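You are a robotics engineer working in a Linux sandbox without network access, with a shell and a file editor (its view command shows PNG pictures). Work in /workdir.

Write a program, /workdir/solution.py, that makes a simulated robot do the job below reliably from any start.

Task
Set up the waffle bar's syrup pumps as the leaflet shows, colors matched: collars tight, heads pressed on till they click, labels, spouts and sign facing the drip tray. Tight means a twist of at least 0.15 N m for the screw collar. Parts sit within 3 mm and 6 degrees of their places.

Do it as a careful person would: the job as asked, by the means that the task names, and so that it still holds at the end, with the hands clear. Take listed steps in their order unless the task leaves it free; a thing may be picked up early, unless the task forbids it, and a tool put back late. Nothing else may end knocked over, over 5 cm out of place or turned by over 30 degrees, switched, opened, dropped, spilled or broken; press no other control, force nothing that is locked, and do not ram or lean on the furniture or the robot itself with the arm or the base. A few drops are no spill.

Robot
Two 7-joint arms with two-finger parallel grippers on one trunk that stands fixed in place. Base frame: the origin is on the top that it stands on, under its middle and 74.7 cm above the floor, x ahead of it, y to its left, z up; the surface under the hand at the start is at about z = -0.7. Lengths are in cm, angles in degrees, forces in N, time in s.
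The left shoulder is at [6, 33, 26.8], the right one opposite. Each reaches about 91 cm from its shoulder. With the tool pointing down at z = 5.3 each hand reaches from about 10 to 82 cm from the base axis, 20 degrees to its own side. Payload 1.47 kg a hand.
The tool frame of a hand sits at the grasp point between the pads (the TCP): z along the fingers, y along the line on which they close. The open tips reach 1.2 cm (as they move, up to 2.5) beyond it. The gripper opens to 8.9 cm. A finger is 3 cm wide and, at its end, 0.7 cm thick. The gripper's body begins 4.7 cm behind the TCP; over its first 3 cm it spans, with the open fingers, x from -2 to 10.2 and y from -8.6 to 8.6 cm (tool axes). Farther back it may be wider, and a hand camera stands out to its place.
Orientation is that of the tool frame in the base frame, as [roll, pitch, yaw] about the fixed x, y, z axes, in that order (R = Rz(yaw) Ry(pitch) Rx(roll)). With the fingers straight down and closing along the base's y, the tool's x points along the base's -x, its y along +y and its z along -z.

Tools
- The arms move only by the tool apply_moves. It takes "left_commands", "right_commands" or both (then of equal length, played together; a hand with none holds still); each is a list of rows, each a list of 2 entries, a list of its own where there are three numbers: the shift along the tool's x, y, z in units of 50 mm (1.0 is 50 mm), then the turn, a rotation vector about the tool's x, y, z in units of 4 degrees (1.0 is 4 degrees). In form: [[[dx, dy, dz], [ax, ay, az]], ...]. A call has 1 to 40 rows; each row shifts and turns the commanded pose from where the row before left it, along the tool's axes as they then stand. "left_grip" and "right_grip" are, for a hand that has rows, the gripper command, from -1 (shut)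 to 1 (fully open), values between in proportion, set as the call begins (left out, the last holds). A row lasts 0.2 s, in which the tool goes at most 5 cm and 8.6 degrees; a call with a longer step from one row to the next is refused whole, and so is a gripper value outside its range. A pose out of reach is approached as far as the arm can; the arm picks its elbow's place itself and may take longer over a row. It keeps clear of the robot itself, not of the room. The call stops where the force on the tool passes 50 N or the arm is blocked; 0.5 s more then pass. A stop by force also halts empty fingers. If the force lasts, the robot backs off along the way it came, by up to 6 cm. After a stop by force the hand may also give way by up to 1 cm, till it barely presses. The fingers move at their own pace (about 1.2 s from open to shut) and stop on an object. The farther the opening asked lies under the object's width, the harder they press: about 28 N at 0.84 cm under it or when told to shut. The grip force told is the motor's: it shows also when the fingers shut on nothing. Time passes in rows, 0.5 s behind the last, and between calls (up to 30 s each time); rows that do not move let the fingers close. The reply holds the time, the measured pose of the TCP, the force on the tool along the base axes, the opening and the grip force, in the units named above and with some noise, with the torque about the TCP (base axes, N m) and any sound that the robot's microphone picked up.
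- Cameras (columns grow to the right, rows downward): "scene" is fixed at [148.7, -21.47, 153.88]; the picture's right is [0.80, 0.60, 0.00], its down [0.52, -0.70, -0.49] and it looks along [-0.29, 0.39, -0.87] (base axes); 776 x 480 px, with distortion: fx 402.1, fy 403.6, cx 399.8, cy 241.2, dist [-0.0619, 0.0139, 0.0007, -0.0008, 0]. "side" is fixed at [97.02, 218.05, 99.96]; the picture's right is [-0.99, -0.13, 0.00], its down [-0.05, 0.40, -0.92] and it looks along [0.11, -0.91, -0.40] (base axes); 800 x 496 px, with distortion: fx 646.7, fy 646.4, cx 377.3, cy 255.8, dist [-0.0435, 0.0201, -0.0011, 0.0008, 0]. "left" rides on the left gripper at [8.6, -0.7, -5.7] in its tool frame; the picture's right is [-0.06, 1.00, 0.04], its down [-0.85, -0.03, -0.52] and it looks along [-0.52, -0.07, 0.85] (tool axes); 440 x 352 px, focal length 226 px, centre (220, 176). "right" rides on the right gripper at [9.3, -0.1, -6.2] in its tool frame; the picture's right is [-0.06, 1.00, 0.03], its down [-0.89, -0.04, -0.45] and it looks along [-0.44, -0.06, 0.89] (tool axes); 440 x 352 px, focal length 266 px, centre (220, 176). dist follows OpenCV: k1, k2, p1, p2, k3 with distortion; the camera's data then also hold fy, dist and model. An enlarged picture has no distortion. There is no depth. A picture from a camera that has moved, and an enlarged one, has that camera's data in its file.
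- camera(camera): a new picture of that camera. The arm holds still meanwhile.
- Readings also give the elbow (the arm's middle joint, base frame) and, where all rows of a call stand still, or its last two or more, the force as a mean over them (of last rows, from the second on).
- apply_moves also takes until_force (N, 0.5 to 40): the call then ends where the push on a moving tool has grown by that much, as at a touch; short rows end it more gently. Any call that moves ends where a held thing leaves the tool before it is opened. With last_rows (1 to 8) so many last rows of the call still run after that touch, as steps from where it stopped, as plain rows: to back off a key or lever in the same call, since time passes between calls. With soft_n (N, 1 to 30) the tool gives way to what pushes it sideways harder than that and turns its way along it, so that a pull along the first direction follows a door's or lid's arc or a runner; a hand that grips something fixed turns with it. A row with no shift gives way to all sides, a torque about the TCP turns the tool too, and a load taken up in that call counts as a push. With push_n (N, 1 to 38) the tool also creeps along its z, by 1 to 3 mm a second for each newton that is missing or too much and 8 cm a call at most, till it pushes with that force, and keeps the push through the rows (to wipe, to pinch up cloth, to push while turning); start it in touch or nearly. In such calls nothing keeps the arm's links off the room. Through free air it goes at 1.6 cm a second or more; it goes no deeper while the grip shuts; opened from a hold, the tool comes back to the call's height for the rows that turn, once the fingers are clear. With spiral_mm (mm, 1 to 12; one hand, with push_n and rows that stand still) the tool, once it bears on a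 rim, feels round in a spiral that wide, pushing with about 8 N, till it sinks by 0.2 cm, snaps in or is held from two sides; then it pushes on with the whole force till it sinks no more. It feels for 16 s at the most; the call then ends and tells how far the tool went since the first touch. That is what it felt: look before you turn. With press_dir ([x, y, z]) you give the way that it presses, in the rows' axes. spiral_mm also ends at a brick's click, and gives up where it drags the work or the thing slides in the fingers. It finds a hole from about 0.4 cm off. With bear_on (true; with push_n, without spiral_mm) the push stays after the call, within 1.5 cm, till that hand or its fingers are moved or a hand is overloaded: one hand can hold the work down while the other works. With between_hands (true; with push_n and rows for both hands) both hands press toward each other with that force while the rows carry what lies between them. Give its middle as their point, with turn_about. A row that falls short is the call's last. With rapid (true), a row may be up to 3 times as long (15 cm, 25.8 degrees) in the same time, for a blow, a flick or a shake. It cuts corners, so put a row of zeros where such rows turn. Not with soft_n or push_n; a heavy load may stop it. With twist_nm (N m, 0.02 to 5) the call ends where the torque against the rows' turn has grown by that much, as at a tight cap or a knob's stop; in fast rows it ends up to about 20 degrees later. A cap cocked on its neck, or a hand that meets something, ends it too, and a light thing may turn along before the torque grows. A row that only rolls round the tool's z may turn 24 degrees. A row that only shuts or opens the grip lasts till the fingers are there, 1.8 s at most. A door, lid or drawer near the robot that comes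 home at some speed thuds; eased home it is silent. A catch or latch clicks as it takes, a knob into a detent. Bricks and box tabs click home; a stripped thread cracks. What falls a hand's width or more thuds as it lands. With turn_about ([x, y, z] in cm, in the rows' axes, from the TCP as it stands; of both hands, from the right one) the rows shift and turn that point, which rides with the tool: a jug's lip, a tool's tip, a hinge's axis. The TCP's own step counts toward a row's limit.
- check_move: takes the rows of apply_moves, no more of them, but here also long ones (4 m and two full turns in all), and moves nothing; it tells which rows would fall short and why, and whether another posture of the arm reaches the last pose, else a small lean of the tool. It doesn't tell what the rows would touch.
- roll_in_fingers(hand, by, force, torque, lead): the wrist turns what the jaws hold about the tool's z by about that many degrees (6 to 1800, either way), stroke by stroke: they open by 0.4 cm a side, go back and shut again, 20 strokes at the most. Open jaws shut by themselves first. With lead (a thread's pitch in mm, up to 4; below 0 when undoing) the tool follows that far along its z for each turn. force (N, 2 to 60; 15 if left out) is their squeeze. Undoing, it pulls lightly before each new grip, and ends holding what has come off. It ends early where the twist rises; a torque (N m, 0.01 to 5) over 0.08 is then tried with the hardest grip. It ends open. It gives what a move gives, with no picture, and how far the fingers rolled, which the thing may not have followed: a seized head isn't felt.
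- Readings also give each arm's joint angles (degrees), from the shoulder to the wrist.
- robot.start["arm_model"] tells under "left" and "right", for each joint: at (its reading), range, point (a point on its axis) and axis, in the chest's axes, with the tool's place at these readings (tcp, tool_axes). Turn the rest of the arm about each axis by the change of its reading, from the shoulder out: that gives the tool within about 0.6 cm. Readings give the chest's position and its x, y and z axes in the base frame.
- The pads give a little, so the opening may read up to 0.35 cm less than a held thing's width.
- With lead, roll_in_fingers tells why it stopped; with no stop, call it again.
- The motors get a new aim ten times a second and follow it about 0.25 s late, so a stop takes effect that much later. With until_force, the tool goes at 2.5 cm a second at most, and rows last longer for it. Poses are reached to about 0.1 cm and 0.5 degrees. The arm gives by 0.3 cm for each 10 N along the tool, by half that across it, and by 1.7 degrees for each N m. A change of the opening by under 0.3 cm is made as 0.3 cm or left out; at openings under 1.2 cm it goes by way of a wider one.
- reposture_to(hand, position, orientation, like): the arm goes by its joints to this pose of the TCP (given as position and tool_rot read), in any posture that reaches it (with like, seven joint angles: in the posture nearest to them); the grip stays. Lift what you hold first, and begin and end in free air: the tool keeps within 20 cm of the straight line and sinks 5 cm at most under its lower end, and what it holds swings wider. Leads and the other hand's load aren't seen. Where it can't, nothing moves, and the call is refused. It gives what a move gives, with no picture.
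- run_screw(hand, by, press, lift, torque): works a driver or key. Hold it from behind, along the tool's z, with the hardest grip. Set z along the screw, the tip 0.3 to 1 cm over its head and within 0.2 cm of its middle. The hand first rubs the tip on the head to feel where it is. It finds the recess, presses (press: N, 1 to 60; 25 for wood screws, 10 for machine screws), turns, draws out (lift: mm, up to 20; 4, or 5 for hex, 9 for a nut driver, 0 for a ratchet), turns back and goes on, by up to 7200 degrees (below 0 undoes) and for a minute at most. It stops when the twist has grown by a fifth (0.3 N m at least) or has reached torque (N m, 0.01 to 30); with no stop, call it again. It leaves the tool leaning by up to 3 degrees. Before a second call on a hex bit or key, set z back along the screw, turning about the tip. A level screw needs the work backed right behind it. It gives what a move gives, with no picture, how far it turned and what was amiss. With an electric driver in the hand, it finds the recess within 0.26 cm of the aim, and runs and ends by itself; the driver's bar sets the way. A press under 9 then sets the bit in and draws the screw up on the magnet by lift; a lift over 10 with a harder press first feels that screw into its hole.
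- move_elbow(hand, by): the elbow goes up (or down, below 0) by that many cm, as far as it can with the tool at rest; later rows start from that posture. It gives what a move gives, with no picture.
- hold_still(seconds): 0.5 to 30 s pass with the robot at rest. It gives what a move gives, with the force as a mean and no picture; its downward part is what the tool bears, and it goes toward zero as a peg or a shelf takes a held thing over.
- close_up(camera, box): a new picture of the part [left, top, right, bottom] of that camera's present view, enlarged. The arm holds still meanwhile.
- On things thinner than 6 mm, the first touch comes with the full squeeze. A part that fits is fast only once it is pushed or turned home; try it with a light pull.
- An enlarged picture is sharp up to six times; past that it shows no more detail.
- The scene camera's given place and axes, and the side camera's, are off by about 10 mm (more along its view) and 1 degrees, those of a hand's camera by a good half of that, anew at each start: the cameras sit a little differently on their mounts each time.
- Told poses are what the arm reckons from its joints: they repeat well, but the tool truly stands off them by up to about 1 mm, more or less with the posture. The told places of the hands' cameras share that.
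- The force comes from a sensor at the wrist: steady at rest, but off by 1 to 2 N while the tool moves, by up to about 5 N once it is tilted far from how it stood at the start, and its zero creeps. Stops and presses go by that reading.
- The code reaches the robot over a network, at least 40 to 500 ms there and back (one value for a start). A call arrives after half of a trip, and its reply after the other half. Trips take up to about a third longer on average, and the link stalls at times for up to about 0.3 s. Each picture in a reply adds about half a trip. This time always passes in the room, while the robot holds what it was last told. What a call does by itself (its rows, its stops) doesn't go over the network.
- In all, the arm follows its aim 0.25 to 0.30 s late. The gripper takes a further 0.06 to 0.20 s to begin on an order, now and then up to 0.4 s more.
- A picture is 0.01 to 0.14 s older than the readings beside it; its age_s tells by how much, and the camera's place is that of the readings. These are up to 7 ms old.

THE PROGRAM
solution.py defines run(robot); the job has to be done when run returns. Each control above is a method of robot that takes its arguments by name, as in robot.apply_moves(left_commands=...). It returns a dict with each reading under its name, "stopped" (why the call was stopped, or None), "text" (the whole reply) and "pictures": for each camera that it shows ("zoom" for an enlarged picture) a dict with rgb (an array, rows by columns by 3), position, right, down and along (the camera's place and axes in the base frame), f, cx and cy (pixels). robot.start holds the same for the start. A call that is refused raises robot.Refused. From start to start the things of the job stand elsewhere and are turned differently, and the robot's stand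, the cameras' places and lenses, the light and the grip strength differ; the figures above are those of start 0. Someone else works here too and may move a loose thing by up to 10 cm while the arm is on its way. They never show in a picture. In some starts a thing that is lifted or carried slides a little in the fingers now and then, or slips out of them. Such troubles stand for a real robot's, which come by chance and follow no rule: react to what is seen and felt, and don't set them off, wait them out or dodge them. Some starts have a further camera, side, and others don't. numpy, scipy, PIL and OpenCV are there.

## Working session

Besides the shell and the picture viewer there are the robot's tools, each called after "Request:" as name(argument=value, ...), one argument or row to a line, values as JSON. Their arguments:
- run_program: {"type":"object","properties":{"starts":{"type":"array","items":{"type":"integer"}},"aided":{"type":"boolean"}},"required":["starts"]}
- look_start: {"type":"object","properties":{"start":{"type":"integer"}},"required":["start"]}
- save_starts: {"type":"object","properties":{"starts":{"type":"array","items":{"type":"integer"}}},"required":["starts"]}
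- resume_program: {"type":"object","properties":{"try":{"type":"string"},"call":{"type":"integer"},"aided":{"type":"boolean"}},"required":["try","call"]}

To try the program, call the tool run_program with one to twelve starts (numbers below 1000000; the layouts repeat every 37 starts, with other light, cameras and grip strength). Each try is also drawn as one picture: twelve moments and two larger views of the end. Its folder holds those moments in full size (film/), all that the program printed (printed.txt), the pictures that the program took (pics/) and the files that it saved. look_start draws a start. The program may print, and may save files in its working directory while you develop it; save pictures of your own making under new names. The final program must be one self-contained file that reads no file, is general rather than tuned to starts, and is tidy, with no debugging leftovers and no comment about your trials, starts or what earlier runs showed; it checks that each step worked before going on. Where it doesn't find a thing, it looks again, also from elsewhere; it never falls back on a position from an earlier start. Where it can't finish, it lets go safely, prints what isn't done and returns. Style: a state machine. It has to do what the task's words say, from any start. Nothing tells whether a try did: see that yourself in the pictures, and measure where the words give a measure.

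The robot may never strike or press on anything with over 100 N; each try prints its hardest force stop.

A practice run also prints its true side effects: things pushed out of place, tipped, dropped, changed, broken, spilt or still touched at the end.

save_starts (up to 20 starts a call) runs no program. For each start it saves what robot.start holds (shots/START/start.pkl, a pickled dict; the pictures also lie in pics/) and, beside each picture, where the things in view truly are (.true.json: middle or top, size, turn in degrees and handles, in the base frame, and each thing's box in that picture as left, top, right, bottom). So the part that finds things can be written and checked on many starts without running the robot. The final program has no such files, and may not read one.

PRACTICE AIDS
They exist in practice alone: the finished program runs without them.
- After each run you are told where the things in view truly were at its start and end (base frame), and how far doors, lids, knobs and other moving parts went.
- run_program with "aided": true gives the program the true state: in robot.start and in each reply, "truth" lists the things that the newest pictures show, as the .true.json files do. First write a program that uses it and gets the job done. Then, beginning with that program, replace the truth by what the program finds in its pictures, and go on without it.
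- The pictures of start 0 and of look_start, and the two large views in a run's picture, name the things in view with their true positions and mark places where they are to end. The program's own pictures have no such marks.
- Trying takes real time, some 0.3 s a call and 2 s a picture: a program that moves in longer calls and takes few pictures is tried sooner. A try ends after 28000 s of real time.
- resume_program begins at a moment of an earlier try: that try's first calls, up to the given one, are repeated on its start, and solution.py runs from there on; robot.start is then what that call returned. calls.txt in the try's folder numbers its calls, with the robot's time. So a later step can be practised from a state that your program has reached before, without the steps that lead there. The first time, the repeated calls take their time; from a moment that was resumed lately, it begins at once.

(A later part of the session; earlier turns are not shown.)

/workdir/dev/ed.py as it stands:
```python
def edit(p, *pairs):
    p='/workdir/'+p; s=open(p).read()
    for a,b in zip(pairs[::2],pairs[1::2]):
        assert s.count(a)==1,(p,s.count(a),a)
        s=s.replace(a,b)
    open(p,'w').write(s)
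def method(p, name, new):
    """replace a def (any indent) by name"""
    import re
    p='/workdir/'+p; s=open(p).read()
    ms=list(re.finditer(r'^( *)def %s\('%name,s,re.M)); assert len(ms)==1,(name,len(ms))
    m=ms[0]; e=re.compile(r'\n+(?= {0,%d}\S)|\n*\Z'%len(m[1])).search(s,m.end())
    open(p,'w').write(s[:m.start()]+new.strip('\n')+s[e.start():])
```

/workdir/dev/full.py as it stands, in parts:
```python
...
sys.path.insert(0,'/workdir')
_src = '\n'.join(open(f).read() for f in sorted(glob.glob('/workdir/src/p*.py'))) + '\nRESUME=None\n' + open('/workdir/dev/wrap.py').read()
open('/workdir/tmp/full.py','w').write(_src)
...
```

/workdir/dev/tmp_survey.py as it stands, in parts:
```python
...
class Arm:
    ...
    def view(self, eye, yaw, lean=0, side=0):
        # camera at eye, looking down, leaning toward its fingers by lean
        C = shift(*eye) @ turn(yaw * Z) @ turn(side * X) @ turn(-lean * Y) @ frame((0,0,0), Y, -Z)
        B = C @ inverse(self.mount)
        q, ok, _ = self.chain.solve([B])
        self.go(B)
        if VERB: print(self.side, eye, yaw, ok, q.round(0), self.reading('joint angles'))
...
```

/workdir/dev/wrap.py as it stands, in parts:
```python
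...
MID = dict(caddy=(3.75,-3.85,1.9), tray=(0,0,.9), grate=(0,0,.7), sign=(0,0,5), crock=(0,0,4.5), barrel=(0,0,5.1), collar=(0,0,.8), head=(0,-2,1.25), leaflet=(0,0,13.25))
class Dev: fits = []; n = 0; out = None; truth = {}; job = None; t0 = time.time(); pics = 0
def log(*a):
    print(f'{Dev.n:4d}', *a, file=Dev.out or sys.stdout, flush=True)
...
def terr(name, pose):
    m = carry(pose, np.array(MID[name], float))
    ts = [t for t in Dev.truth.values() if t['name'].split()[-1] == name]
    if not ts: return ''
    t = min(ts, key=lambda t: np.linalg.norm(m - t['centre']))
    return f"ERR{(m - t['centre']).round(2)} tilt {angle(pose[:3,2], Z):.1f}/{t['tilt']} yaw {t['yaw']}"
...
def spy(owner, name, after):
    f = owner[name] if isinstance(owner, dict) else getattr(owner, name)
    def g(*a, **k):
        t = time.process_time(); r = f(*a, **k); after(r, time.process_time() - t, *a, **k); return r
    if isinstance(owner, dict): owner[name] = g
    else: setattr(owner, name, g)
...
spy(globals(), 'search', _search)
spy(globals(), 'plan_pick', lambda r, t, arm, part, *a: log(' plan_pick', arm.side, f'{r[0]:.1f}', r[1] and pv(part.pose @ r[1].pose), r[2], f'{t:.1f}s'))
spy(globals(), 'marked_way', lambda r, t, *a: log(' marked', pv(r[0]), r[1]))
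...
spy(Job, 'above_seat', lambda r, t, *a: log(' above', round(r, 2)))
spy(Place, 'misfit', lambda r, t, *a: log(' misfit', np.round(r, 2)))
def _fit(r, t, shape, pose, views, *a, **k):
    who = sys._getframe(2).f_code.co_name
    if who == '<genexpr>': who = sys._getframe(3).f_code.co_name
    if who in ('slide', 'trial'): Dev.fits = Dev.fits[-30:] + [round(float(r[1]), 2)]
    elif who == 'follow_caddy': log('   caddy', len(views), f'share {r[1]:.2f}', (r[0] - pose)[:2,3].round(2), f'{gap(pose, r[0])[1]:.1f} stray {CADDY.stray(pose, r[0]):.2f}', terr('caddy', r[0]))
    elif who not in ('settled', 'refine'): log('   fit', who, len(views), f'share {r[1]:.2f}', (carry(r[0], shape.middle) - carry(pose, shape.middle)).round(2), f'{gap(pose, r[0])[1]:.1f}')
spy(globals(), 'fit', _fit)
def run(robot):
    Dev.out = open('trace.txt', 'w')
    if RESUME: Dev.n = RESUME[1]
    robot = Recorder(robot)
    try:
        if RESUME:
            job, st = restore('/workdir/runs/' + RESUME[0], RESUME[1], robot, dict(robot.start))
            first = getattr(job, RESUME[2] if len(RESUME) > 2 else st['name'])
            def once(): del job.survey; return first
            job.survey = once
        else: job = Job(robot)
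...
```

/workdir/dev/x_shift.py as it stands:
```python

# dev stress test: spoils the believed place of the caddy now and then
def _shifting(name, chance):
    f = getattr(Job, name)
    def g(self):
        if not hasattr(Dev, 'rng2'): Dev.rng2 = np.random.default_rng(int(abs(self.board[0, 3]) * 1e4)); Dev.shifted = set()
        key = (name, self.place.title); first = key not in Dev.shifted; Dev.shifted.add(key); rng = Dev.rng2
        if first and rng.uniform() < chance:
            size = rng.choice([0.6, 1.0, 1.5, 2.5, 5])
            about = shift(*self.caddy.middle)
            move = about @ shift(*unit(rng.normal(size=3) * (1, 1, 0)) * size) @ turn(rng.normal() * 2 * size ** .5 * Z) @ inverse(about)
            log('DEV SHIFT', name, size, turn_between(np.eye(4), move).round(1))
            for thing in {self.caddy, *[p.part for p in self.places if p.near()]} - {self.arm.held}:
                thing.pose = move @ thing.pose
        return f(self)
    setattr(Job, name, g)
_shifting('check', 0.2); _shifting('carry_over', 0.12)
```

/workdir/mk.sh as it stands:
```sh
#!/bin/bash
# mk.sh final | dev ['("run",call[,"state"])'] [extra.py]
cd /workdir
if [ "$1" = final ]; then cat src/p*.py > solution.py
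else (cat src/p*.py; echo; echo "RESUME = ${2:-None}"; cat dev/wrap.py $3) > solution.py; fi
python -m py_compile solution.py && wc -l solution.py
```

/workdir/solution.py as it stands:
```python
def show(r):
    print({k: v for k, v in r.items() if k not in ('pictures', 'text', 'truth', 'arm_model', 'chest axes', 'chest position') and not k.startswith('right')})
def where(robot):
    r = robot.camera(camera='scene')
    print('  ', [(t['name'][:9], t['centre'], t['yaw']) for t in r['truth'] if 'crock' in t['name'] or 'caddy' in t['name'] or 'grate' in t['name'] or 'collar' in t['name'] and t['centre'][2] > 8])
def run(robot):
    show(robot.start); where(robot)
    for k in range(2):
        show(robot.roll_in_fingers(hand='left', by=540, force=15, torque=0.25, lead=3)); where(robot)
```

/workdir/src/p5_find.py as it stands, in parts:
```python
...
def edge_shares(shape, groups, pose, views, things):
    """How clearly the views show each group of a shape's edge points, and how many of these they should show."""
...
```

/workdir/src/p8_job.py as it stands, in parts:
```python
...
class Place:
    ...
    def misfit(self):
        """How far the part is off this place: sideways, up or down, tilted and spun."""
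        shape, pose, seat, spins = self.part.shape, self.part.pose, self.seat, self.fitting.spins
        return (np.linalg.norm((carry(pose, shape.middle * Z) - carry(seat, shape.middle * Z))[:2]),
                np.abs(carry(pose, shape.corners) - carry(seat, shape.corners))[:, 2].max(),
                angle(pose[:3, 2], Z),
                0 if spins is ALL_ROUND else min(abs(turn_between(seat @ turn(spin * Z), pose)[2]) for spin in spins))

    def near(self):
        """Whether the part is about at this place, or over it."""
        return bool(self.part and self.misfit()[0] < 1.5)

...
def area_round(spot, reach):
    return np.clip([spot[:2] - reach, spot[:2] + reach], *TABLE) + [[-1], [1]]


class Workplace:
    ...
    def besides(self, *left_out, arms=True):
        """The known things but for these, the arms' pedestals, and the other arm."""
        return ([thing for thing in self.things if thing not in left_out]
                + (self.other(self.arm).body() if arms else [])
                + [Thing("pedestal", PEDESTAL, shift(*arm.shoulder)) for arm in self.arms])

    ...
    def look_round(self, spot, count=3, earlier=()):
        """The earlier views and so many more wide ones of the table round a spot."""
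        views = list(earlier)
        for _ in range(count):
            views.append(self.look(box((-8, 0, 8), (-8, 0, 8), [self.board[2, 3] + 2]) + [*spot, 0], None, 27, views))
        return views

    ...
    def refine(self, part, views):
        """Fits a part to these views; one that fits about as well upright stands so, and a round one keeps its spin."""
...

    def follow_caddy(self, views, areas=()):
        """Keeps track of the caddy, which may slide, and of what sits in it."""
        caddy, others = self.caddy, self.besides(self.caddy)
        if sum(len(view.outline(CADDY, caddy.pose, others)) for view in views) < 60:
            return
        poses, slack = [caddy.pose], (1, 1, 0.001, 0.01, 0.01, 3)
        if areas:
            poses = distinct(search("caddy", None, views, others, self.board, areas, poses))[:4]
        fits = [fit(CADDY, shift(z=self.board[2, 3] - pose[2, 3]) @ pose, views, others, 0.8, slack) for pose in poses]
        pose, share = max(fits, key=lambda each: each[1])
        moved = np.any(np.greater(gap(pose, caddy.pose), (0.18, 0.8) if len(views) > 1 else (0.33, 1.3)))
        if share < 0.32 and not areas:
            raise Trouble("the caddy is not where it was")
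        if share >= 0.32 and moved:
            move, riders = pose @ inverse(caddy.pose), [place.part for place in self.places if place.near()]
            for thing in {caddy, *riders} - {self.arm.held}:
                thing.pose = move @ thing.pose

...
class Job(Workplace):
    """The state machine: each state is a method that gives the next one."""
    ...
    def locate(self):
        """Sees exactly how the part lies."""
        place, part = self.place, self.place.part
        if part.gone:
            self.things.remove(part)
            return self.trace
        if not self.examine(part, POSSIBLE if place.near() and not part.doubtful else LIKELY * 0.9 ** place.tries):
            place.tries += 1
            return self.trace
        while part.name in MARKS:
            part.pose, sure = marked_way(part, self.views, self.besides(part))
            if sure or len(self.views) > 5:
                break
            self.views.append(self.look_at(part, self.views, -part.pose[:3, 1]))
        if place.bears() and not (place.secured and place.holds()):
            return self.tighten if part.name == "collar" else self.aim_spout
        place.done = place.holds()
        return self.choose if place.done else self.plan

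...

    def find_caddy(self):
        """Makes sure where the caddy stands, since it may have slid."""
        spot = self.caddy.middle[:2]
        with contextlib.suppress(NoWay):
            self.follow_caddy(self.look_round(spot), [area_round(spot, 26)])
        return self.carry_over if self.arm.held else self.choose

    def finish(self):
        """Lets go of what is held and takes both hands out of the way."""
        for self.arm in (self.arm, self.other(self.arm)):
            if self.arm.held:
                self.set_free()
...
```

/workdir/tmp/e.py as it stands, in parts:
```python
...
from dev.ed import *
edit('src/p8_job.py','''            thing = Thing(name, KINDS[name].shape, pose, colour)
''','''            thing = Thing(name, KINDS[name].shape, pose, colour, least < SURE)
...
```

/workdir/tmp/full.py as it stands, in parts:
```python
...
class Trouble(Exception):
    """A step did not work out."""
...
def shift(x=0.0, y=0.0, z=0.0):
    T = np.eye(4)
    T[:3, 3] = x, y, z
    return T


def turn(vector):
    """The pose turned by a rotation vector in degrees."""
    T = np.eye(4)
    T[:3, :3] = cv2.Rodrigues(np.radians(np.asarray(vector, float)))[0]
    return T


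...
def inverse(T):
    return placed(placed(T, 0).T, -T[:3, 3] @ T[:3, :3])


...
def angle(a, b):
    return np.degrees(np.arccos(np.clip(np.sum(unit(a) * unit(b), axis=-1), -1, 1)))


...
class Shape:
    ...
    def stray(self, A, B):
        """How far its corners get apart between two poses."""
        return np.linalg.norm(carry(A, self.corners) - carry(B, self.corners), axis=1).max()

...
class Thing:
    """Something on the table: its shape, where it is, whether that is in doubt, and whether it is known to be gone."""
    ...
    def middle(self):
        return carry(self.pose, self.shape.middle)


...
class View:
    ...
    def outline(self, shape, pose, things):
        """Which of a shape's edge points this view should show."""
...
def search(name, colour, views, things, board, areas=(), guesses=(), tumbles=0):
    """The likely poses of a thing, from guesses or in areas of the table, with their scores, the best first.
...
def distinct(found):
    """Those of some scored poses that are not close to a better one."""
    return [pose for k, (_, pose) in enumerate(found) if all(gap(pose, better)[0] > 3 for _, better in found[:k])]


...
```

```bash
cd /workdir && cat tmp/f9.txt tmp/f10.txt; for s in 9 10; do echo == $s; grep -h -E "DEV SHIFT|   caddy|TROUBLE" runs/000_fake$s/trace.txt | cut -c1-150 | head -40; done
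```

```text
orange pump's collar: the caddy is not where it was
red pump's collar: the caddy is not where it was
red pump's collar: the fingers did not get the part
red pump's collar: the fingers did not get the part
Not done: red pump's collar, orange pump's head, blue pump's head, red pump's head, sign.
mem 250 calls 715 pics 258 real 382s cpu 352s
== 9
  63    caddy 1 share 0.83 [0.   0.02] 0.0 stray 0.02 ERR[0.01 0.01 0.02] tilt 0.0/0 yaw 84
  76    caddy 2 share 0.77 [-0.01 -0.  ] 0.0 stray 0.01 ERR[ 0.   -0.    0.02] tilt 0.0/0 yaw 84
  96    caddy 1 share 0.77 [0.01 0.01] 0.0 stray 0.01 ERR[0.02 0.01 0.02] tilt 0.0/0 yaw 84
 109    caddy 2 share 0.76 [-0.01  0.01] 0.0 stray 0.02 ERR[-0.    0.01  0.02] tilt 0.0/0 yaw 84
 129    caddy 1 share 0.72 [-0.02  0.01] 0.0 stray 0.02 ERR[-0.01  0.01  0.02] tilt 0.0/0 yaw 84
 142    caddy 2 share 0.70 [-0.03  0.01] 0.0 stray 0.03 ERR[-0.01  0.    0.02] tilt 0.0/0 yaw 84
 162    caddy 1 share 0.79 [-0.01 -0.  ] 0.0 stray 0.01 ERR[ 0.01 -0.01  0.02] tilt 0.0/0 yaw 84
 175    caddy 2 share 0.72 [-0.02  0.  ] 0.0 stray 0.03 ERR[-0.01 -0.    0.02] tilt 0.0/0 yaw 84
 195    caddy 1 share 0.74 [-0.03  0.01] 0.1 stray 0.05 ERR[-0.01  0.    0.02] tilt 0.0/0 yaw 84
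 208    caddy 2 share 0.70 [-0.02 -0.  ] 0.0 stray 0.02 ERR[-0.01 -0.    0.02] tilt 0.0/0 yaw 84
 227    caddy 1 share 0.72 [-0.03  0.03] 0.1 stray 0.06 ERR[-0.01  0.02  0.02] tilt 0.0/0 yaw 84
 241    caddy 2 share 0.62 [-0.01  0.03] 0.1 stray 0.05 ERR[0.01 0.02 0.02] tilt 0.0/0 yaw 84
 276    caddy 2 share 0.59 [-0.04  0.01] 0.0 stray 0.05 ERR[-0.03  0.    0.02] tilt 0.0/0 yaw 84
 292 DEV SHIFT carry_over 1.0 [0.  0.  4.3]
 310    caddy 2 share 0.33 [-0.31 -0.31] 1.5 stray 0.89 ERR[0.65 0.09 0.02] tilt 0.0/0 yaw 84
 329    caddy 1 share 0.39 [-0.27  0.04] 1.3 stray 0.63 ERR[0.46 0.04 0.02] tilt 0.0/0 yaw 84
 348    caddy 2 share 0.26 [0.3  0.03] 2.1 stray 0.92 ERR[0.63 0.22 0.02] tilt 0.0/0 yaw 84
 348 TROUBLE the caddy is not where it was
 354    caddy 3 share 0.59 [-0.02  0.  ] 0.0 stray 0.02 ERR[ 0.02 -0.01  0.02] tilt 0.0/0 yaw 84
 354    caddy 3 share 0.16 [-0.28 -0.95] 1.1 stray 1.21 ERR[-6.6   7.02  0.02] tilt 0.0/0 yaw 84
 354    caddy 3 share 0.13 [-0.32  0.08] 1.3 stray 0.79 ERR[ -7.28 -15.8    0.02] tilt 0.0/0 yaw 84
 354    caddy 3 share 0.18 [0.61 0.29] 0.8 stray 0.93 ERR[0.01 1.54 0.02] tilt 0.0/0 yaw 84
 392    caddy 2 share 0.59 [-0.04  0.02] 0.1 stray 0.07 ERR[-0.02  0.02  0.02] tilt 0.0/0 yaw 84
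 412    caddy 1 share 0.85 [-0.03  0.02] 0.1 stray 0.06 ERR[0.   0.   0.02] tilt 0.0/0 yaw 84
 431    caddy 2 share 0.66 [-0.02 -0.  ] 0.0 stray 0.02 ERR[ 0.   -0.01  0.02] tilt 0.0/0 yaw 84
 451    caddy 1 share 0.58 [-0.03  0.02] 0.1 stray 0.06 ERR[-0.    0.01  0.02] tilt 0.0/0 yaw 84
 462 DEV SHIFT check 5.0 [0.  0.  3.6]
 470    caddy 2 share 0.08 [-0.63  0.56] 2.2 stray 1.34 ERR[ 2.14 -3.86  0.02] tilt 0.0/0 yaw 84
 470 TROUBLE the caddy is not where it was
 476    caddy 3 share 0.34 [0.04 0.5 ] 0.1 stray 0.50 ERR[-0.26 -2.58  0.02] tilt 0.0/0 yaw 84
 476    caddy 3 share 0.22 [-0.36 -1.21] 2.8 stray 2.05 ERR[0.74 0.31 0.02] tilt 0.0/0 yaw 84
 476    caddy 3 share 0.19 [0.07 0.5 ] 0.3 stray 0.58 ERR[-7.54  1.9   0.02] tilt 0.0/0 yaw 84
 476    caddy 3 share 0.29 [ 0.01 -0.04] 0.0 stray 0.04 ERR[-5.22 25.03  0.02] tilt 0.0/0 yaw 84
 693 TROUBLE the fingers did not get the part
 711 TROUBLE the fingers did not get the part
== 10
  63    caddy 1 share 0.66 [-0.    0.02] 0.0 stray 0.03 ERR[0.   0.02 0.02] tilt 0.0/0 yaw 95
  76    caddy 2 share 0.75 [-0.    0.01] 0.0 stray 0.01 ERR[0.   0.01 0.02] tilt 0.0/0 yaw 95
 110    caddy 2 share 0.74 [-0.02 -0.  ] 0.0 stray 0.02 ERR[-0.01 -0.    0.02] tilt 0.0/0 yaw 95
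 131    caddy 1 share 0.71 [ 0.04 -0.  ] 0.1 stray 0.07 ERR[0.03 0.01 0.02] tilt 0.0/0 yaw 95
 144    caddy 2 share 0.66 [-0.03 -0.  ] 0.0 stray 0.04 ERR[-0.02 -0.01  0.02] tilt 0.0/0 yaw 95
 164    caddy 1 share 0.63 [0.05 0.01] 0.1 stray 0.08 ERR[0.05 0.01 0.02] tilt 0.0/0 yaw 95
 177    caddy 2 share 0.64 [-0.03 -0.01] 0.1 stray 0.05 ERR[-0.02 -0.01  0.02] tilt 0.0/0 yaw 95
 197    caddy 1 share 0.70 [ 0.07 -0.  ] 0.2 stray 0.13 ERR[0.06 0.01 0.02] tilt 0.0/0 yaw 95
 202 DEV SHIFT check 5.0 [0.  0.  2.4]
 210    caddy 2 share 0.14 [-0.73 -0.74] 2.9 stray 1.91 ERR[ 1.77 -5.36  0.02] tilt 0.0/0 yaw 95
 210 TROUBLE the caddy is not where it was
 216    caddy 3 share 0.46 [-0.02  0.01] 0.0 stray 0.02 ERR[ 0.03 -0.02  0.02] tilt 0.0/0 yaw 95
 216    caddy 3 share 0.28 [-0.02  0.03] 0.0 stray 0.04 ERR[ 0.34 -3.51  0.02] tilt 0.0/0 yaw 95
 216    caddy 3 share 0.17 [0.02 0.01] 0.0 stray 0.03 ERR[-7.53 -1.93  0.02] tilt 0.0/0 yaw 95
 216    caddy 3 share 0.17 [ 0.08 -0.75] 0.1 stray 0.76 ERR[-8.2   5.84  0.02] tilt 0.0/0 yaw 95
 241    caddy 1 share 0.86 [-0.02  0.02] 0.1 stray 0.04 ERR[0.02 0.   0.02] tilt 0.0/0 yaw 95
 255    caddy 2 share 0.55 [0.   0.02] 0.2 stray 0.09 ERR[ 0.05 -0.01  0.02] tilt 0.0/0 yaw 95
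 282 DEV SHIFT check 1.0 [0.  0.  0.9]
 290    caddy 2 share 0.60 [-0.48 -0.88] 1.0 stray 1.30 ERR[ 0.   -0.03  0.02] tilt 0.0/0 yaw 95
 325    caddy 2 share 0.71 [-0.01 -0.01] 0.0 stray 0.02 ERR[-0.01 -0.04  0.02] tilt 0.0/0 yaw 95
 344    caddy 1 share 0.89 [0.01 0.03] 0.0 stray 0.04 ERR[0.01 0.   0.02] tilt 0.0/0 yaw 95
 363    caddy 2 share 0.67 [0.   0.03] 0.0 stray 0.04 ERR[0.   0.   0.02] tilt 0.0/0 yaw 95
 382    caddy 1 share 0.88 [0.   0.05] 0.0 stray 0.06 ERR[0.01 0.02 0.02] tilt 0.0/0 yaw 95
 393 DEV SHIFT check 1.5 [ 0.   0.  -0.3]
 401    caddy 2 share 0.21 [ 0.07 -0.46] 2.6 stray 1.17 ERR[-0.56 -1.92  0.02] tilt 0.0/0 yaw 95
 401 TROUBLE the caddy is not where it was
 407    caddy 3 share 0.58 [0. 0.] 0.0 stray 0.00 ERR[ 0.01 -0.01  0.02] tilt 0.0/0 yaw 95
 407    caddy 3 share 0.17 [ 0.12 -0.13] 0.3 stray 0.24 ERR[0.   0.16 0.02] tilt 0.0/0 yaw 95
 407    caddy 3 share 0.17 [-0.04  0.05] 1.6 stray 0.64 ERR[ 0.81 -7.41  0.02] tilt 0.0/0 yaw 95
 407    caddy 3 share 0.27 [0.25 0.03] 0.9 stray 0.49 ERR[-9.79 23.52  0.02] tilt 0.0/0 yaw 95
 440    caddy 1 share 0.62 [ 0.04 -0.05] 0.0 stray 0.07 ERR[ 0.04 -0.06  0.02] tilt 0.0/0 yaw 95
 460    caddy 2 share 0.49 [ 0.02 -0.01] 0.0 stray 0.03 ERR[ 0.03 -0.01  0.02] tilt 0.0/0 yaw 95
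 460 TROUBLE the part does not sit right
 466    caddy 3 share 0.71 [-0.  0.] 0.0 stray 0.00 ERR[ 0.01 -0.    0.02] tilt 0.0/0 yaw 95
 466    caddy 3 share 0.23 [0.06 0.01] 0.2 stray 0.11 ERR[-9.82 23.54  0.02] tilt 0.0/0 yaw 95
 466    caddy 3 share 0.27 [0.37 0.34] 5.6 stray 2.52 ERR[-1.29 14.76  0.02] tilt 0.0/0 yaw 95
 466    caddy 3 share 0.06 [0.17 0.16] 0.5 stray 0.38 ERR[-2.81  5.57  0.02] tilt 0.0/0 yaw 95
 472 TROUBLE there is no way to get at the part
 479    caddy 3 share 0.71 [-0. -0.] 0.0 stray 0.00 ERR[ 0.01 -0.    0.02] tilt 0.0/0 yaw 95
 479    caddy 3 share 0.29 [-0.06  0.26] 0.0 stray 0.27 ERR[  1.22 -13.85   0.02] tilt 0.0/0 yaw 95
```

```bash
cd /workdir && kill -- -14646; pkill -f fake_x; cat runs/0{28,29,30,31,32,33}_*/trace.txt | grep "   caddy [12]" | python -c "
import sys,re,numpy as np
R=[]
for l in sys.stdin:
    m=re.search(r'caddy (\d) share ([\d.]+) .* stray ([\d.]+)(.*)',l)
    if m: R.append((int(m[1]),float(m[2]),float(m[3]),m[4][:30]))
for n in (1,2):
    a=np.array([r[1:3] for r in R if r[0]==n]); print(n,len(a),np.percentile(a[:,0],[0,1,5,25,50]),np.percentile(a[:,1],[50,90,99,100]))
for r in R:
    if r[2]>.45 or r[1]<.4: print(r)
"; grep -E -A14 "^ 45[0-9] == (insert|check)" runs/000_fake10/trace.txt | cut -c1-170 | tail -22; sed -n '/^ 460/,/^ 473/p' runs/000_fake10/trace.txt | grep -v " \.[rlp]" | cut -c1-170 | head -40
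```

```text
1 878 [0.4    0.4977 0.5685 0.66   0.71  ] [0.11   0.22   0.3823 0.84  ]
2 1053 [0.39 0.5  0.56 0.63 0.67] [0.11   0.21   0.3848 1.27  ]
(2, 0.7, 0.73, ' ERR[ 0.09  0.01 -0.01] tilt 0')
(2, 0.7, 0.81, ' ERR[-0.06 -0.01 -0.1 ] tilt 0')
(1, 0.58, 0.48, ' ')
(2, 0.59, 0.46, ' ')
(1, 0.59, 0.46, ' ERR[0.17 0.05 0.02] tilt 0.0/')
(2, 0.39, 1.27, ' ERR[ 0.31  0.   -0.15] tilt 0')
(1, 0.61, 0.84, ' ERR[-0.03  0.   -0.15] tilt 0')
(1, 0.63, 0.62, ' ERR[ 0.06 -0.12  0.02] tilt 0')
(2, 0.63, 0.87, ' ERR[-0.07 -0.02 -0.07] tilt 0')
(2, 0.62, 0.52, ' ERR[ 0.05 -0.06 -0.11] tilt 0')
(1, 0.62, 0.49, ' ERR[-0.14 -0.11 -0.12] tilt 0')
 452 == check [blue pump's collar] right 206s
 453    .r apply 1  [42.23, 2.83, 18.2] [180.0, 0.0, 60.0] F [0.0, 0.0, 0.0] w 6.1 
 454    .r apply 1 {'right_grip': 1.0} [42.23, 2.83, 18.2] [180.0, 0.0, 60.0] F [0.0, 0.0, 0.0] w 8.9 
 455    .r repos 0  [47.18, 5.73, 20.29] [-175.1, 11.82, 21.09] F [0.0, 0.0, 0.0] w 8.9 
 456    .pic right
 457    .pic right
 458    .r repos 0  [44.23, -2.54, 20.29] [-175.1, 11.82, -78.91] F [0.0, 0.0, 0.0] w 8.9 
 459    .pic right
 460    .pic right
 460    caddy 2 share 0.49 [ 0.02 -0.01] 0.0 stray 0.03 ERR[ 0.03 -0.01  0.02] tilt 0.0/0 yaw 95
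 460  search collar  [0.14] [42.25  2.83  9.89] z[-0.06  0.02  1.  ] yaw123.0 ERR[-0.02  0.02  1.57] tilt 3.7/180 yaw -139 0.1s
 460  refine collar [41.75  2.84 10.3 ] z[ 0.23 -0.05  0.97] yaw120.8 ERR[-0.3  -0.03  1.96] tilt 13.6/180 yaw -139
 460 TROUBLE the part does not sit right
 460 == recover [blue pump's collar] right 208s
 460  misfit [ 0.31  0.82 13.64  0.  ]
 460    caddy 2 share 0.49 [ 0.02 -0.01] 0.0 stray 0.03 ERR[ 0.03 -0.01  0.02] tilt 0.0/0 yaw 95
 460  search collar  [0.14] [42.25  2.83  9.89] z[-0.06  0.02  1.  ] yaw123.0 ERR[-0.02  0.02  1.57] tilt 3.7/180 yaw -139 0.1s
 460  refine collar [41.75  2.84 10.3 ] z[ 0.23 -0.05  0.97] yaw120.8 ERR[-0.3  -0.03  1.96] tilt 13.6/180 yaw -139
 460 TROUBLE the part does not sit right
 460 == recover [blue pump's collar] right 208s
 460  misfit [ 0.31  0.82 13.64  0.  ]
 460 == find_caddy [blue pump's collar] right 208s
 466  search caddy  [2.46, 0.32, 0.16, 0.14] [42.2   2.82  0.61] z[ 0. -0.  1.] yaw95.0 ERR[ 0.01 -0.    0.01] tilt 0.0/0 yaw 95 0.9s
 466    caddy 3 share 0.71 [-0.  0.] 0.0 stray 0.00 ERR[ 0.01 -0.    0.02] tilt 0.0/0 yaw 95
 466    caddy 3 share 0.23 [0.06 0.01] 0.2 stray 0.11 ERR[-9.82 23.54  0.02] tilt 0.0/0 yaw 95
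 466    caddy 3 share 0.27 [0.37 0.34] 5.6 stray 2.52 ERR[-1.29 14.76  0.02] tilt 0.0/0 yaw 95
 466    caddy 3 share 0.06 [0.17 0.16] 0.5 stray 0.38 ERR[-2.81  5.57  0.02] tilt 0.0/0 yaw 95
 466 == choose [blue pump's collar] right 211s
 466 == locate [blue pump's collar] right 211s
 466  misfit [ 0.31  0.82 13.64  0.  ]
 472  search collar  [0.96, 0.0, 0.0, 0.0] [42.1   2.81  8.23] z[0.08 0.02 1.  ] yaw110.4 ERR[-0.06 -0.   -0.1 ] tilt 5.0/180 yaw -139 3.6s
 472  refine collar [42.23  2.83  9.93] z[ 0. -0. -1.] yaw110.4 ERR[ 0.   -0.    0.01] tilt 179.9/180 yaw -139
 472  misfit [  0.     3.11 179.93   0.  ]
 472 == plan [blue pump's collar] right 216s
 472  plan_pick right inf None None 0.0s
 472  plan_pick left inf None None 0.0s
 472  plan_pick right 1.9 [64.03  5.75  3.3 ] z[ 0.  0. -1.] yaw165.0 5.93 7.7s
 472  plan_pick right 1.9 [64.03  5.75  3.3 ] z[ 0.  0. -1.] yaw165.0 5.93 3.9s
 472  plan_pick right 1.9 [64.03  5.75  3.3 ] z[ 0.  0. -1.] yaw165.0 5.93 3.6s
 472  plan_pick right 1.9 [64.03  5.75  3.3 ] z[ 0.  0. -1.] yaw165.0 5.93 0.9s
 472  plan_pick right 1.9 [64.03  5.75  3.3 ] z[ 0.  0. -1.] yaw165.0 5.93 0.2s
 472  plan_pick right 1.9 [64.03  5.75  3.3 ] z[ 0.  0. -1.] yaw165.0 5.93 0.2s
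 472  plan_pick right 1.9 [64.03  5.75  3.3 ] z[ 0.  0. -1.] yaw165.0 5.93 0.2s
 472  plan_pick right 1.9 [64.03  5.75  3.3 ] z[ 0.  0. -1.] yaw165.0 5.93 0.2s
 472  plan_pick right inf None None 0.0s
 472  plan_pick right inf None None 0.0s
 472  plan_pick right inf None None 0.0s
 472  plan_pick right inf None None 0.0s
 472  plan_pick right inf None None 0.0s
 472  plan_pick right inf None None 0.0s
 472  plan_pick right inf None None 0.0s
 472  plan_pick right inf None None 0.0s
 472  plan_pick right inf None None 9.6s
 472  plan_pick left inf None None 10.4s
 472  plan_pick left 0.4 [64.03  5.75  3.3 ] z[ 0.  0. -1.] yaw0.0 5.93 9.1s
```

```bash
cd /workdir && cat > tmp/e1.py <<'EOF'
from dev.ed import *
P='src/p8_job.py'
method(P,'follow_caddy','''
    def riders(self):
        """The parts that sit in the caddy."""
        return [place.part for place in self.places if place.near() and place.part is not self.arm.held]

    def follow_caddy(self, views, guesses=()):
        """Keeps track of the caddy, which may slide, and of what sits in it; with no guesses it has to be close by."""
        caddy, riders = self.caddy, self.riders()
        if sum(len(view.outline(CADDY, caddy.pose, self.besides(caddy))) for view in views) < 60:
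            return
        others, fits = self.besides(caddy, *riders), []
        for guess in (caddy.pose, *guesses):
            guess = shift(z=(caddy.pose - guess)[2, 3]) @ guess
            carried = [Thing(part.name, part.shape, guess @ inverse(caddy.pose) @ part.pose) for part in riders]
            fits.append(fit(CADDY, guess, views, others + carried, 0.8, (1, 1, 0.001, 0.01, 0.01, 3)))
        pose, share = max(fits, key=lambda each: each[1])
        moved = np.any(np.greater(gap(pose, caddy.pose), (0.18, 0.8) if len(views) > 1 else (0.33, 1.3)))
        if moved and share > 0.44:
            for thing in riders:
                thing.pose = pose @ inverse(caddy.pose) @ thing.pose
            caddy.pose = pose
        elif (moved or share < 0.32) and not guesses:
            raise Trouble("the caddy is not where it was")
''')
method(P,'find_caddy','''
    def find_caddy(self):
        """Makes sure where the caddy stands, since it may have slid."""
        caddy, spot = self.caddy, self.caddy.middle[:2]
        with contextlib.suppress(NoWay):
            views, others = self.look_round(spot), self.besides(caddy, *self.riders())
            found = search("caddy", None, views, others, self.board, [area_round(spot, 26)], [caddy.pose])
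            slips = [shift(x, y) @ turn(spin * Z) for x, y, spin in box(range(-4, 5), (-1, 0, 1), (-3, 0, 3))]
            self.follow_caddy(views, [pose @ slip for pose in distinct(found)[:3] for slip in slips])
        return self.carry_over if self.arm.held else self.choose
''')
edit('dev/wrap.py',"""    elif who == 'follow_caddy': log('   caddy', len(views), f'share {r[1]:.2f}', (r[0] - pose)[:2,3].round(2), f'{gap(pose, r[0])[1]:.1f} stray {CADDY.stray(pose, r[0]):.2f}', terr('caddy', r[0]))
""","""    elif who == 'follow_caddy': Dev.cad.append((r[1], r[0], pose, len(views)))
""","class Dev: fits = [];","class Dev: cad = []; fits = [];",
"""spy(globals(), 'fit', _fit)
""","""spy(globals(), 'fit', _fit)
_follow = Job.follow_caddy
def _following(self, *a):
    Dev.cad = []; t = time.process_time()
    try: return _follow(self, *a)
    finally:
        if Dev.cad:
            s, p, _, n = max(Dev.cad, key=leading); pose = Dev.cad[0][2]
            log('   caddy', n, f'share {s:.2f}', (p - pose)[:2,3].round(2), f'{gap(pose, p)[1]:.1f} stray {CADDY.stray(pose, p):.2f}', terr('caddy', p), f'{len(Dev.cad)} fits {time.process_time() - t:.0f}s' * (len(Dev.cad) > 1))
Job.follow_caddy = _following
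""")
EOF
PYTHONPATH=. python tmp/e1.py
export OMP_NUM_THREADS=1; (timeout 550 python -m dev.fake_x 9 dev/x_shift.py > tmp/f9.txt 2>&1 &) ; timeout 550 python -m dev.fake_x 3 dev/x_shift.py > tmp/f3.txt 2>&1; sleep 20; cat tmp/f9.txt tmp/f3.txt; for s in 9 3; do echo == $s; grep -h -A1 -E "DEV SHIFT|TROUBLE| fits " <(grep -E "DEV SHIFT|   caddy|TROUBLE" runs/000_fake$s/trace.txt) | grep -v '^--' | cut -c1-150 | head -30; done
```

```text
== 9
 292 DEV SHIFT carry_over 1.0 [0.  0.  4.3]
 310    caddy 2 share 0.33 [-0.31 -0.31] 1.5 stray 0.89 ERR[0.65 0.09 0.02] tilt 0.0/0 yaw 84 
 310 TROUBLE the caddy is not where it was
 316    caddy 3 share 0.69 [-1.12 -0.22] 4.3 stray 2.37 ERR[ 0.01 -0.01  0.02] tilt 0.0/0 yaw 84 244 fits 12s
 334    caddy 1 share 0.80 [-0.02  0.04] 0.1 stray 0.08 ERR[-0.01  0.02  0.02] tilt 0.0/0 yaw 84 
 460 DEV SHIFT check 5.0 [0.  0.  3.6]
 468    caddy 2 share 0.10 [-0.04  0.01] 0.5 stray 0.18 ERR[ 2.6  -4.3   0.02] tilt 0.0/0 yaw 84 
 468 TROUBLE the caddy is not where it was
 474    caddy 3 share 0.57 [-2.86  4.54] 3.7 stray 6.10 ERR[-0.02  0.    0.02] tilt 0.0/0 yaw 84 244 fits 11s
 507    caddy 1 share 0.88 [ 0.03 -0.02] 0.0 stray 0.04 ERR[ 0.01 -0.01  0.02] tilt 0.0/0 yaw 84 
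 527 TROUBLE the part does not sit right
 533    caddy 3 share 0.66 [ 0.01 -0.  ] 0.0 stray 0.01 ERR[-0.01 -0.    0.02] tilt 0.0/0 yaw 84 244 fits 9s
 539 TROUBLE there is no way to get at the part
 545    caddy 3 share 0.64 [-0.   -0.01] 0.0 stray 0.01 ERR[-0.02 -0.01  0.02] tilt 0.0/0 yaw 84 244 fits 10s
 554 TROUBLE there is no way to get at the part
 560    caddy 3 share 0.67 [ 0.01 -0.  ] 0.0 stray 0.02 ERR[-0.01  0.    0.02] tilt 0.0/0 yaw 84 244 fits 10s
== 3
 101 DEV SHIFT check 1.5 [ 0.   0.  -4.7]
 109    caddy 2 share 0.73 [0.63 1.12] 4.7 stray 2.65 ERR[ 0.01 -0.01  0.01] tilt 0.0/0 yaw 88 
 235 DEV SHIFT check 1.0 [0.  0.  0.1]
 244    caddy 2 share 0.46 [-0.38 -0.78] 0.8 stray 1.09 ERR[0.21 0.   0.01] tilt 0.0/0 yaw 88 
 345 DEV SHIFT check 0.6 [ 0.   0.  -1.5]
 353    caddy 2 share 0.64 [-0.64 -0.08] 2.1 stray 1.43 ERR[0.04 0.03 0.01] tilt 0.0/0 yaw 88 
 383 DEV SHIFT check 5.0 [ 0.   0.  -1.4]
 391    caddy 2 share 0.08 [0.01 0.89] 0.4 stray 0.97 ERR[4.41 3.33 0.01] tilt 0.0/0 yaw 88 
 391 TROUBLE the caddy is not where it was
 397    caddy 3 share 0.69 [-4.34 -2.53] 1.4 stray 5.51 ERR[-0.   -0.01  0.01] tilt 0.0/0 yaw 88 244 fits 10s
 430    caddy 1 share 0.66 [0.03 0.02] 0.1 stray 0.06 ERR[0.02 0.02 0.01] tilt 0.0/0 yaw 88 
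 450 TROUBLE the part does not sit right
 456    caddy 3 share 0.70 [0. 0.] 0.0 stray 0.01 ERR[ 0.   -0.01  0.01] tilt 0.0/0 yaw 88 244 fits 11s
 465 TROUBLE there is no way to get at the part
 471    caddy 3 share 0.65 [0.01 0.  ] 0.1 stray 0.03 ERR[ 0.01 -0.01  0.01] tilt 0.0/0 yaw 88 244 fits 10s
 492    caddy 1 share 0.36 [0.74 0.02] 0.0 stray 0.75 ERR[0.74 0.01 0.01] tilt 0.0/0 yaw 88 
 492 TROUBLE the caddy is not where it was
 498    caddy 3 share 0.71 [0. 0.] 0.0 stray 0.02 ERR[-0.   -0.01  0.01] tilt 0.0/0 yaw 88 244 fits 12s
 500    caddy 1 share 0.36 [0.74 0.02] 0.0 stray 0.75 ERR[0.74 0.01 0.01] tilt 0.0/0 yaw 88 
 500 TROUBLE the caddy is not where it was
 513 TROUBLE there is no way to get at the part
 519    caddy 3 share 0.66 [ 0.02 -0.  ] 0.1 stray 0.03 ERR[ 0.01 -0.01  0.01] tilt 0.0/0 yaw 88 244 fits 10s
```

```bash
cd /workdir && sed -n '/^ 48[0-9] == /,/^ 528/p' runs/000_fake9/trace.txt | grep -v " \.[rlp]" | grep -v misfit | cut -c1-170 | head -40; sed -n '/^ 40[0-9] == /,/^ 451/p' runs/000_fake3/trace.txt | grep -v " \.[rlp]" | grep -v misfit| cut -c1-170 | head -40
```

```text
 480 == plan [red pump's collar] left 184s
 480  plan_pick left inf None None 0.0s
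 480  plan_pick right inf None None 0.0s
 480  plan_pick left 0.5 [62.08 -5.83  2.8 ] z[ 0.  0. -1.] yaw60.0 5.93 6.6s
 480  plan_pick left 0.5 [62.08 -5.83  2.8 ] z[ 0.  0. -1.] yaw60.0 5.93 1.8s
 480  plan_pick left 0.5 [62.08 -5.83  2.8 ] z[ 0.  0. -1.] yaw60.0 5.93 1.7s
 480  plan_pick left 0.5 [62.08 -5.83  2.8 ] z[ 0.  0. -1.] yaw60.0 5.93 1.7s
 480  plan_pick left 0.5 [62.08 -5.83  2.8 ] z[ 0.  0. -1.] yaw60.0 5.93 1.7s
 480  plan_pick left 0.5 [62.08 -5.83  2.8 ] z[ 0.  0. -1.] yaw60.0 5.93 0.2s
 480  plan_pick left 0.5 [62.08 -5.83  2.8 ] z[ 0.  0. -1.] yaw60.0 5.93 0.2s
 480  plan_pick left 0.5 [62.08 -5.83  2.8 ] z[ 0.  0. -1.] yaw60.0 5.93 0.2s
 480  plan_pick left inf None None 0.0s
 480  plan_pick left inf None None 0.0s
 480  plan_pick left inf None None 0.0s
 480  plan_pick left inf None None 0.0s
 480  plan_pick left inf None None 0.0s
 480  plan_pick left inf None None 0.0s
 480  plan_pick left inf None None 0.0s
 480  plan_pick left inf None None 0.0s
 480  plan_pick left inf None None 0.9s
 480  plan_pick right inf None None 0.8s
 480  plan_pick right 0.5 [62.08 -5.83  2.8 ] z[ 0.  0. -1.] yaw-45.0 5.93 5.9s
 480  plan_pick right 0.5 [62.08 -5.83  2.8 ] z[ 0.  0. -1.] yaw-15.0 5.93 1.4s
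 480  plan_pick right 0.5 [62.08 -5.83  2.8 ] z[ 0.  0. -1.] yaw45.0 5.93 0.9s
 480  plan_pick right 0.5 [62.08 -5.83  2.8 ] z[ 0.  0. -1.] yaw90.0 5.93 0.4s
 480  plan_pick right 0.5 [62.08 -5.83  2.8 ] z[ 0.  0. -1.] yaw135.0 5.93 0.2s
 480  plan_pick right 0.5 [62.08 -5.83  2.8 ] z[ 0.  0. -1.] yaw165.0 5.93 0.2s
 480  plan_pick right 0.5 [62.08 -5.83  2.8 ] z[ 0.  0. -1.] yaw-90.0 5.93 0.2s
 480  plan_pick right 0.5 [62.08 -5.83  2.8 ] z[ 0.  0. -1.] yaw-90.0 5.93 0.2s
 480  plan_pick right inf None None 0.0s
 480  plan_pick right inf None None 0.0s
 480  plan_pick right inf None None 0.0s
 480  plan_pick right inf None None 0.0s
 480  plan_pick right inf None None 0.0s
 480  plan_pick right inf None None 0.0s
 480  plan_pick right inf None None 0.0s
 480  plan_pick right inf None None 0.0s
 480  plan_pick left inf None None 0.9s
 480  plan_pick right inf None None 0.9s
 480  plan_pick left 1.7 [40.97  3.92 12.12] z[-0.  0. -1.] yaw-55.0 5.93 7.1s
 404 == plan [blue pump's collar] right 150s
 404  plan_pick right inf None None 0.0s
 404  plan_pick left inf None None 0.0s
 404  plan_pick right 0.4 [59.06 -5.88  3.39] z[ 0.  0. -1.] yaw15.0 5.93 6.9s
 404  plan_pick right 0.4 [59.06 -5.88  3.39] z[ 0.  0. -1.] yaw60.0 5.93 1.8s
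 404  plan_pick right 0.4 [59.06 -5.88  3.39] z[ 0.  0. -1.] yaw105.0 5.93 1.2s
 404  plan_pick right 0.4 [59.06 -5.88  3.39] z[ 0.  0. -1.] yaw150.0 5.93 0.6s
 404  plan_pick right 0.4 [59.06 -5.88  3.39] z[ 0.  0. -1.] yaw150.0 5.93 0.2s
 404  plan_pick right 0.4 [59.06 -5.88  3.39] z[ 0.  0. -1.] yaw90.0 5.93 0.2s
 404  plan_pick right 0.4 [59.06 -5.88  3.39] z[ 0.  0. -1.] yaw-75.0 5.93 0.2s
 404  plan_pick right 0.4 [59.06 -5.88  3.39] z[ 0.  0. -1.] yaw-30.0 5.93 0.2s
 404  plan_pick right inf None None 0.0s
 404  plan_pick right inf None None 0.0s
 404  plan_pick right inf None None 0.0s
 404  plan_pick right inf None None 0.0s
 404  plan_pick right inf None None 0.0s
 404  plan_pick right inf None None 0.0s
 404  plan_pick right inf None None 0.0s
 404  plan_pick right inf None None 0.0s
 404  plan_pick right inf None None 1.0s
 404  plan_pick left inf None None 1.0s
 404  plan_pick left 0.4 [59.06 -5.88  3.39] z[ 0.  0. -1.] yaw15.0 5.93 7.8s
 404  plan_pick left 0.4 [59.06 -5.88  3.39] z[ 0.  0. -1.] yaw-135.0 5.93 1.4s
 404  plan_pick left 0.4 [59.06 -5.88  3.39] z[ 0.  0. -1.] yaw-90.0 5.93 1.7s
 404  plan_pick left 0.4 [59.06 -5.88  3.39] z[ 0.  0. -1.] yaw-45.0 5.93 0.8s
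 404  plan_pick left 0.4 [59.06 -5.88  3.39] z[ 0.  0. -1.] yaw-0.0 5.93 0.2s
 404  plan_pick left 0.4 [59.06 -5.88  3.39] z[ 0.  0. -1.] yaw45.0 5.93 0.2s
 404  plan_pick left 0.4 [59.06 -5.88  3.39] z[ 0.  0. -1.] yaw90.0 5.93 0.2s
 404  plan_pick left 0.4 [59.06 -5.88  3.39] z[ 0.  0. -1.] yaw-30.0 5.93 0.2s
 404  plan_pick left inf None None 0.0s
 404  plan_pick left inf None None 0.0s
 404  plan_pick left inf None None 0.0s
 404  plan_pick left inf None None 0.0s
 404  plan_pick left inf None None 0.0s
 404  plan_pick left inf None None 0.0s
 404  plan_pick left inf None None 0.0s
 404  plan_pick left inf None None 0.0s
 404  plan_pick right inf None None 0.9s
 404  plan_pick left inf None None 0.9s
 404  plan_pick right 1.7 [37.06 -6.09 12.71] z[ 0.  0. -1.] yaw46.0 5.93 8.4s
```

```bash
cd /workdir && sed -n '/^ 460 == check/,/^ 480 == plan/p' runs/000_fake9/trace.txt | grep -v " \.[rlp]" | cut -c1-170 | grep -v misfit | tail -9; sed -n '/^ 397/,/^ 404 == plan/p' runs/000_fake3/trace.txt | grep -v " \.[rlp]" | grep -v misfit| cut -c1-170 | tail -5; sed -n '/^ 407/,/ == plan/p' runs/000_fake10/trace.txt | grep -v " \.[rlp]" | grep -v misfit| cut -c1-170 | head -9 | tail -5; grep -n "COLLAR\b" src/p2_shapes.py; grep -n -A4 "^COLLAR" src/p2_shapes.py
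```

```text
 468 == recover [red pump's collar] left 167s
 468 == find_caddy [red pump's collar] left 167s
 474  search caddy  [0.53, 0.51, 0.49, 0.3] [40.4  -1.86  0.26] z[0. 0. 1.] yaw84.1 ERR[0.32 2.67 0.16] tilt 0.0/0 yaw 84 1.3s
 474    caddy 3 share 0.57 [-2.86  4.54] 3.7 stray 6.10 ERR[-0.02  0.    0.02] tilt 0.0/0 yaw 84 244 fits 11s
 474 == choose [red pump's collar] left 182s
 474 == locate [red pump's collar] left 182s
 480  search collar  [1.76, 0.05, 0.01] [40.96  3.92  9.43] z[ 0. -0.  1.] yaw-64.5 ERR[0.   0.   0.01] tilt 0.0/0 yaw -109 0.5s
 480  refine collar [40.97  3.92 10.99] z[-0.  0. -1.] yaw-64.5 ERR[ 0.    0.   -0.03] tilt 179.9/0 yaw -109
 480 == plan [red pump's collar] left 184s
 397 == choose [blue pump's collar] left 148s
 397 == locate [blue pump's collar] left 148s
 404  search collar  [1.67, 0.02, 0.0] [37.07 -6.08 10.03] z[-0. -0.  1.] yaw-150.0 ERR[0.   0.   0.01] tilt 0.1/0 yaw 136 0.6s
 404  refine collar [37.07 -6.09 11.59] z[ 0.  0. -1.] yaw-150.0 ERR[ 0.    0.   -0.03] tilt 179.9/0 yaw 136
 404 == plan [blue pump's collar] right 150s
 407    caddy 3 share 0.27 [0.25 0.03] 0.9 stray 0.49 ERR[-9.79 23.52  0.02] tilt 0.0/0 yaw 95
 407 == choose [blue pump's collar] left 142s
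 407 == locate [blue pump's collar] left 142s
 413  search collar  [1.63, 0.29, 0.09, 0.05] [42.22  2.81  9.93] z[ 0. -0.  1.] yaw81.3 ERR[-0.   -0.    0.01] tilt 0.0/0 yaw -94 0.7s
 413  refine collar [42.22  2.81 11.49] z[ 0.  0. -1.] yaw81.3 ERR[-0.   -0.   -0.03] tilt 180.0/0 yaw -94
157:COLLAR = Shape([lathe((1.87, 0), (1.87, 1.56))], lines=[lathe((0.74, 1.56)), lathe((1.56, 0))], grain=0.2)
157:COLLAR = Shape([lathe((1.87, 0), (1.87, 1.56))], lines=[lathe((0.74, 1.56)), lathe((1.56, 0))], grain=0.2)
158-HEAD = Shape([lathe((0.9, 0), (0.9, 1.45)), lathe((1.37, 1.45), (1.37, 2.45)),
159-              rod((0, -1.2, 1.96), (0, -4.65, 1.96), 0.33), rod((0, -4.5, 1.96), (0, -5.1, 1.22), 0.32)], grain=0.2)
```

```bash
cd /workdir && cat > tmp/e1.py <<'EOF'
from dev.ed import *
P='src/p8_job.py'
method(P,'bears','''
    def bears(self, pose):
        """Whether a collar or a head at this pose is on its pump, if not yet home."""
        x, y, z = (pose - self.seat)[:3, 3]
        return (self.name in ("collar", "head") and np.hypot(x, y) < 0.7 and abs(z) < self.fitting.snug
                and angle(pose[:3, 2], Z) < 12)
''')
edit(P,'''        if place.bears() and not''','''        if part.name == "collar" and place.bears(turned_over(part.pose)):
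            part.pose = turned_over(part.pose)
            self.refine(part, self.views)
        if place.bears(part.pose) and not''')
method('src/p5_find.py','way_up','''
def turned_over(pose):
    """A collar's pose with its ends swapped."""
    return pose @ shift(*2 * COLLAR.middle) @ turn(180 * X)


def way_up(pose, views, things):
    """A collar's pose with its wide mouth and its narrow hole at the ends where the views show them."""
    inner = np.int32(np.linalg.norm(COLLAR.points[:, :2], axis=1) < 1.7)
    return max(pose, turned_over(pose), key=lambda way: edge_shares(COLLAR, inner, way, views, things)[0][1])
''')
edit('dev/wrap.py',"spy(Place, 'misfit', lambda r, t, *a: log(' misfit', np.round(r, 2)))","spy(Place, 'holds', lambda r, t, p: log(' misfit', np.round(p.misfit(), 2)))",
"lambda r, t, arm, part, *a: log(' plan_pick'","lambda r, t, arm, part, *a: part is Dev.job.place.part and log(' plan_pick'")
edit('dev/x_shift.py',"_shifting('check', 0.2); _shifting('carry_over', 0.12)","_shifting('check', 0.45); _shifting('carry_over', 0.08)","[0.6, 1.0, 1.5, 2.5, 5]","[1.0, 1.5, 2.0, 2.5, 4]")
EOF
PYTHONPATH=. python tmp/e1.py; grep -n "bears" src/*.py
export OMP_NUM_THREADS=1; (timeout 560 python -m dev.fake_x 9 dev/x_shift.py > tmp/f9.txt 2>&1 &) ; timeout 560 python -m dev.fake_x 3 dev/x_shift.py > tmp/f3.txt 2>&1; sleep 15; cat tmp/f9.txt tmp/f3.txt
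```

```text
src/p8_job.py:70:    def bears(self, pose):
src/p8_job.py:415:        if part.name == "collar" and place.bears(turned_over(part.pose)):
src/p8_job.py:418:        if place.bears(part.pose) and not (place.secured and place.holds()):
src/p8_job.py:591:        """Lowers the held part until it bears, and lets go."""
blue pump's crock: the caddy is not where it was
red pump's crock: the caddy is not where it was
red pump's barrel: the caddy is not where it was
orange pump's collar: the caddy is not where it was
blue pump's collar: the caddy is not where it was
sign: the caddy is not where it was
The syrup pumps are set up.
mem 251 calls 717 pics 230 real 247s cpu 244s
tray: the caddy is not where it was
orange pump's crock: the caddy is not where it was
blue pump's crock: the caddy is not where it was
red pump's barrel: the caddy is not where it was
blue pump's collar: the caddy is not where it was
red pump's collar: the caddy is not where it was
red pump's head: the caddy is not where it was
The syrup pumps are set up.
mem 247 calls 697 pics 228 real 251s cpu 247s
```

```bash
cd /workdir && ./mk.sh dev None dev/x_shift.py
```

```text
2189 solution.py
```

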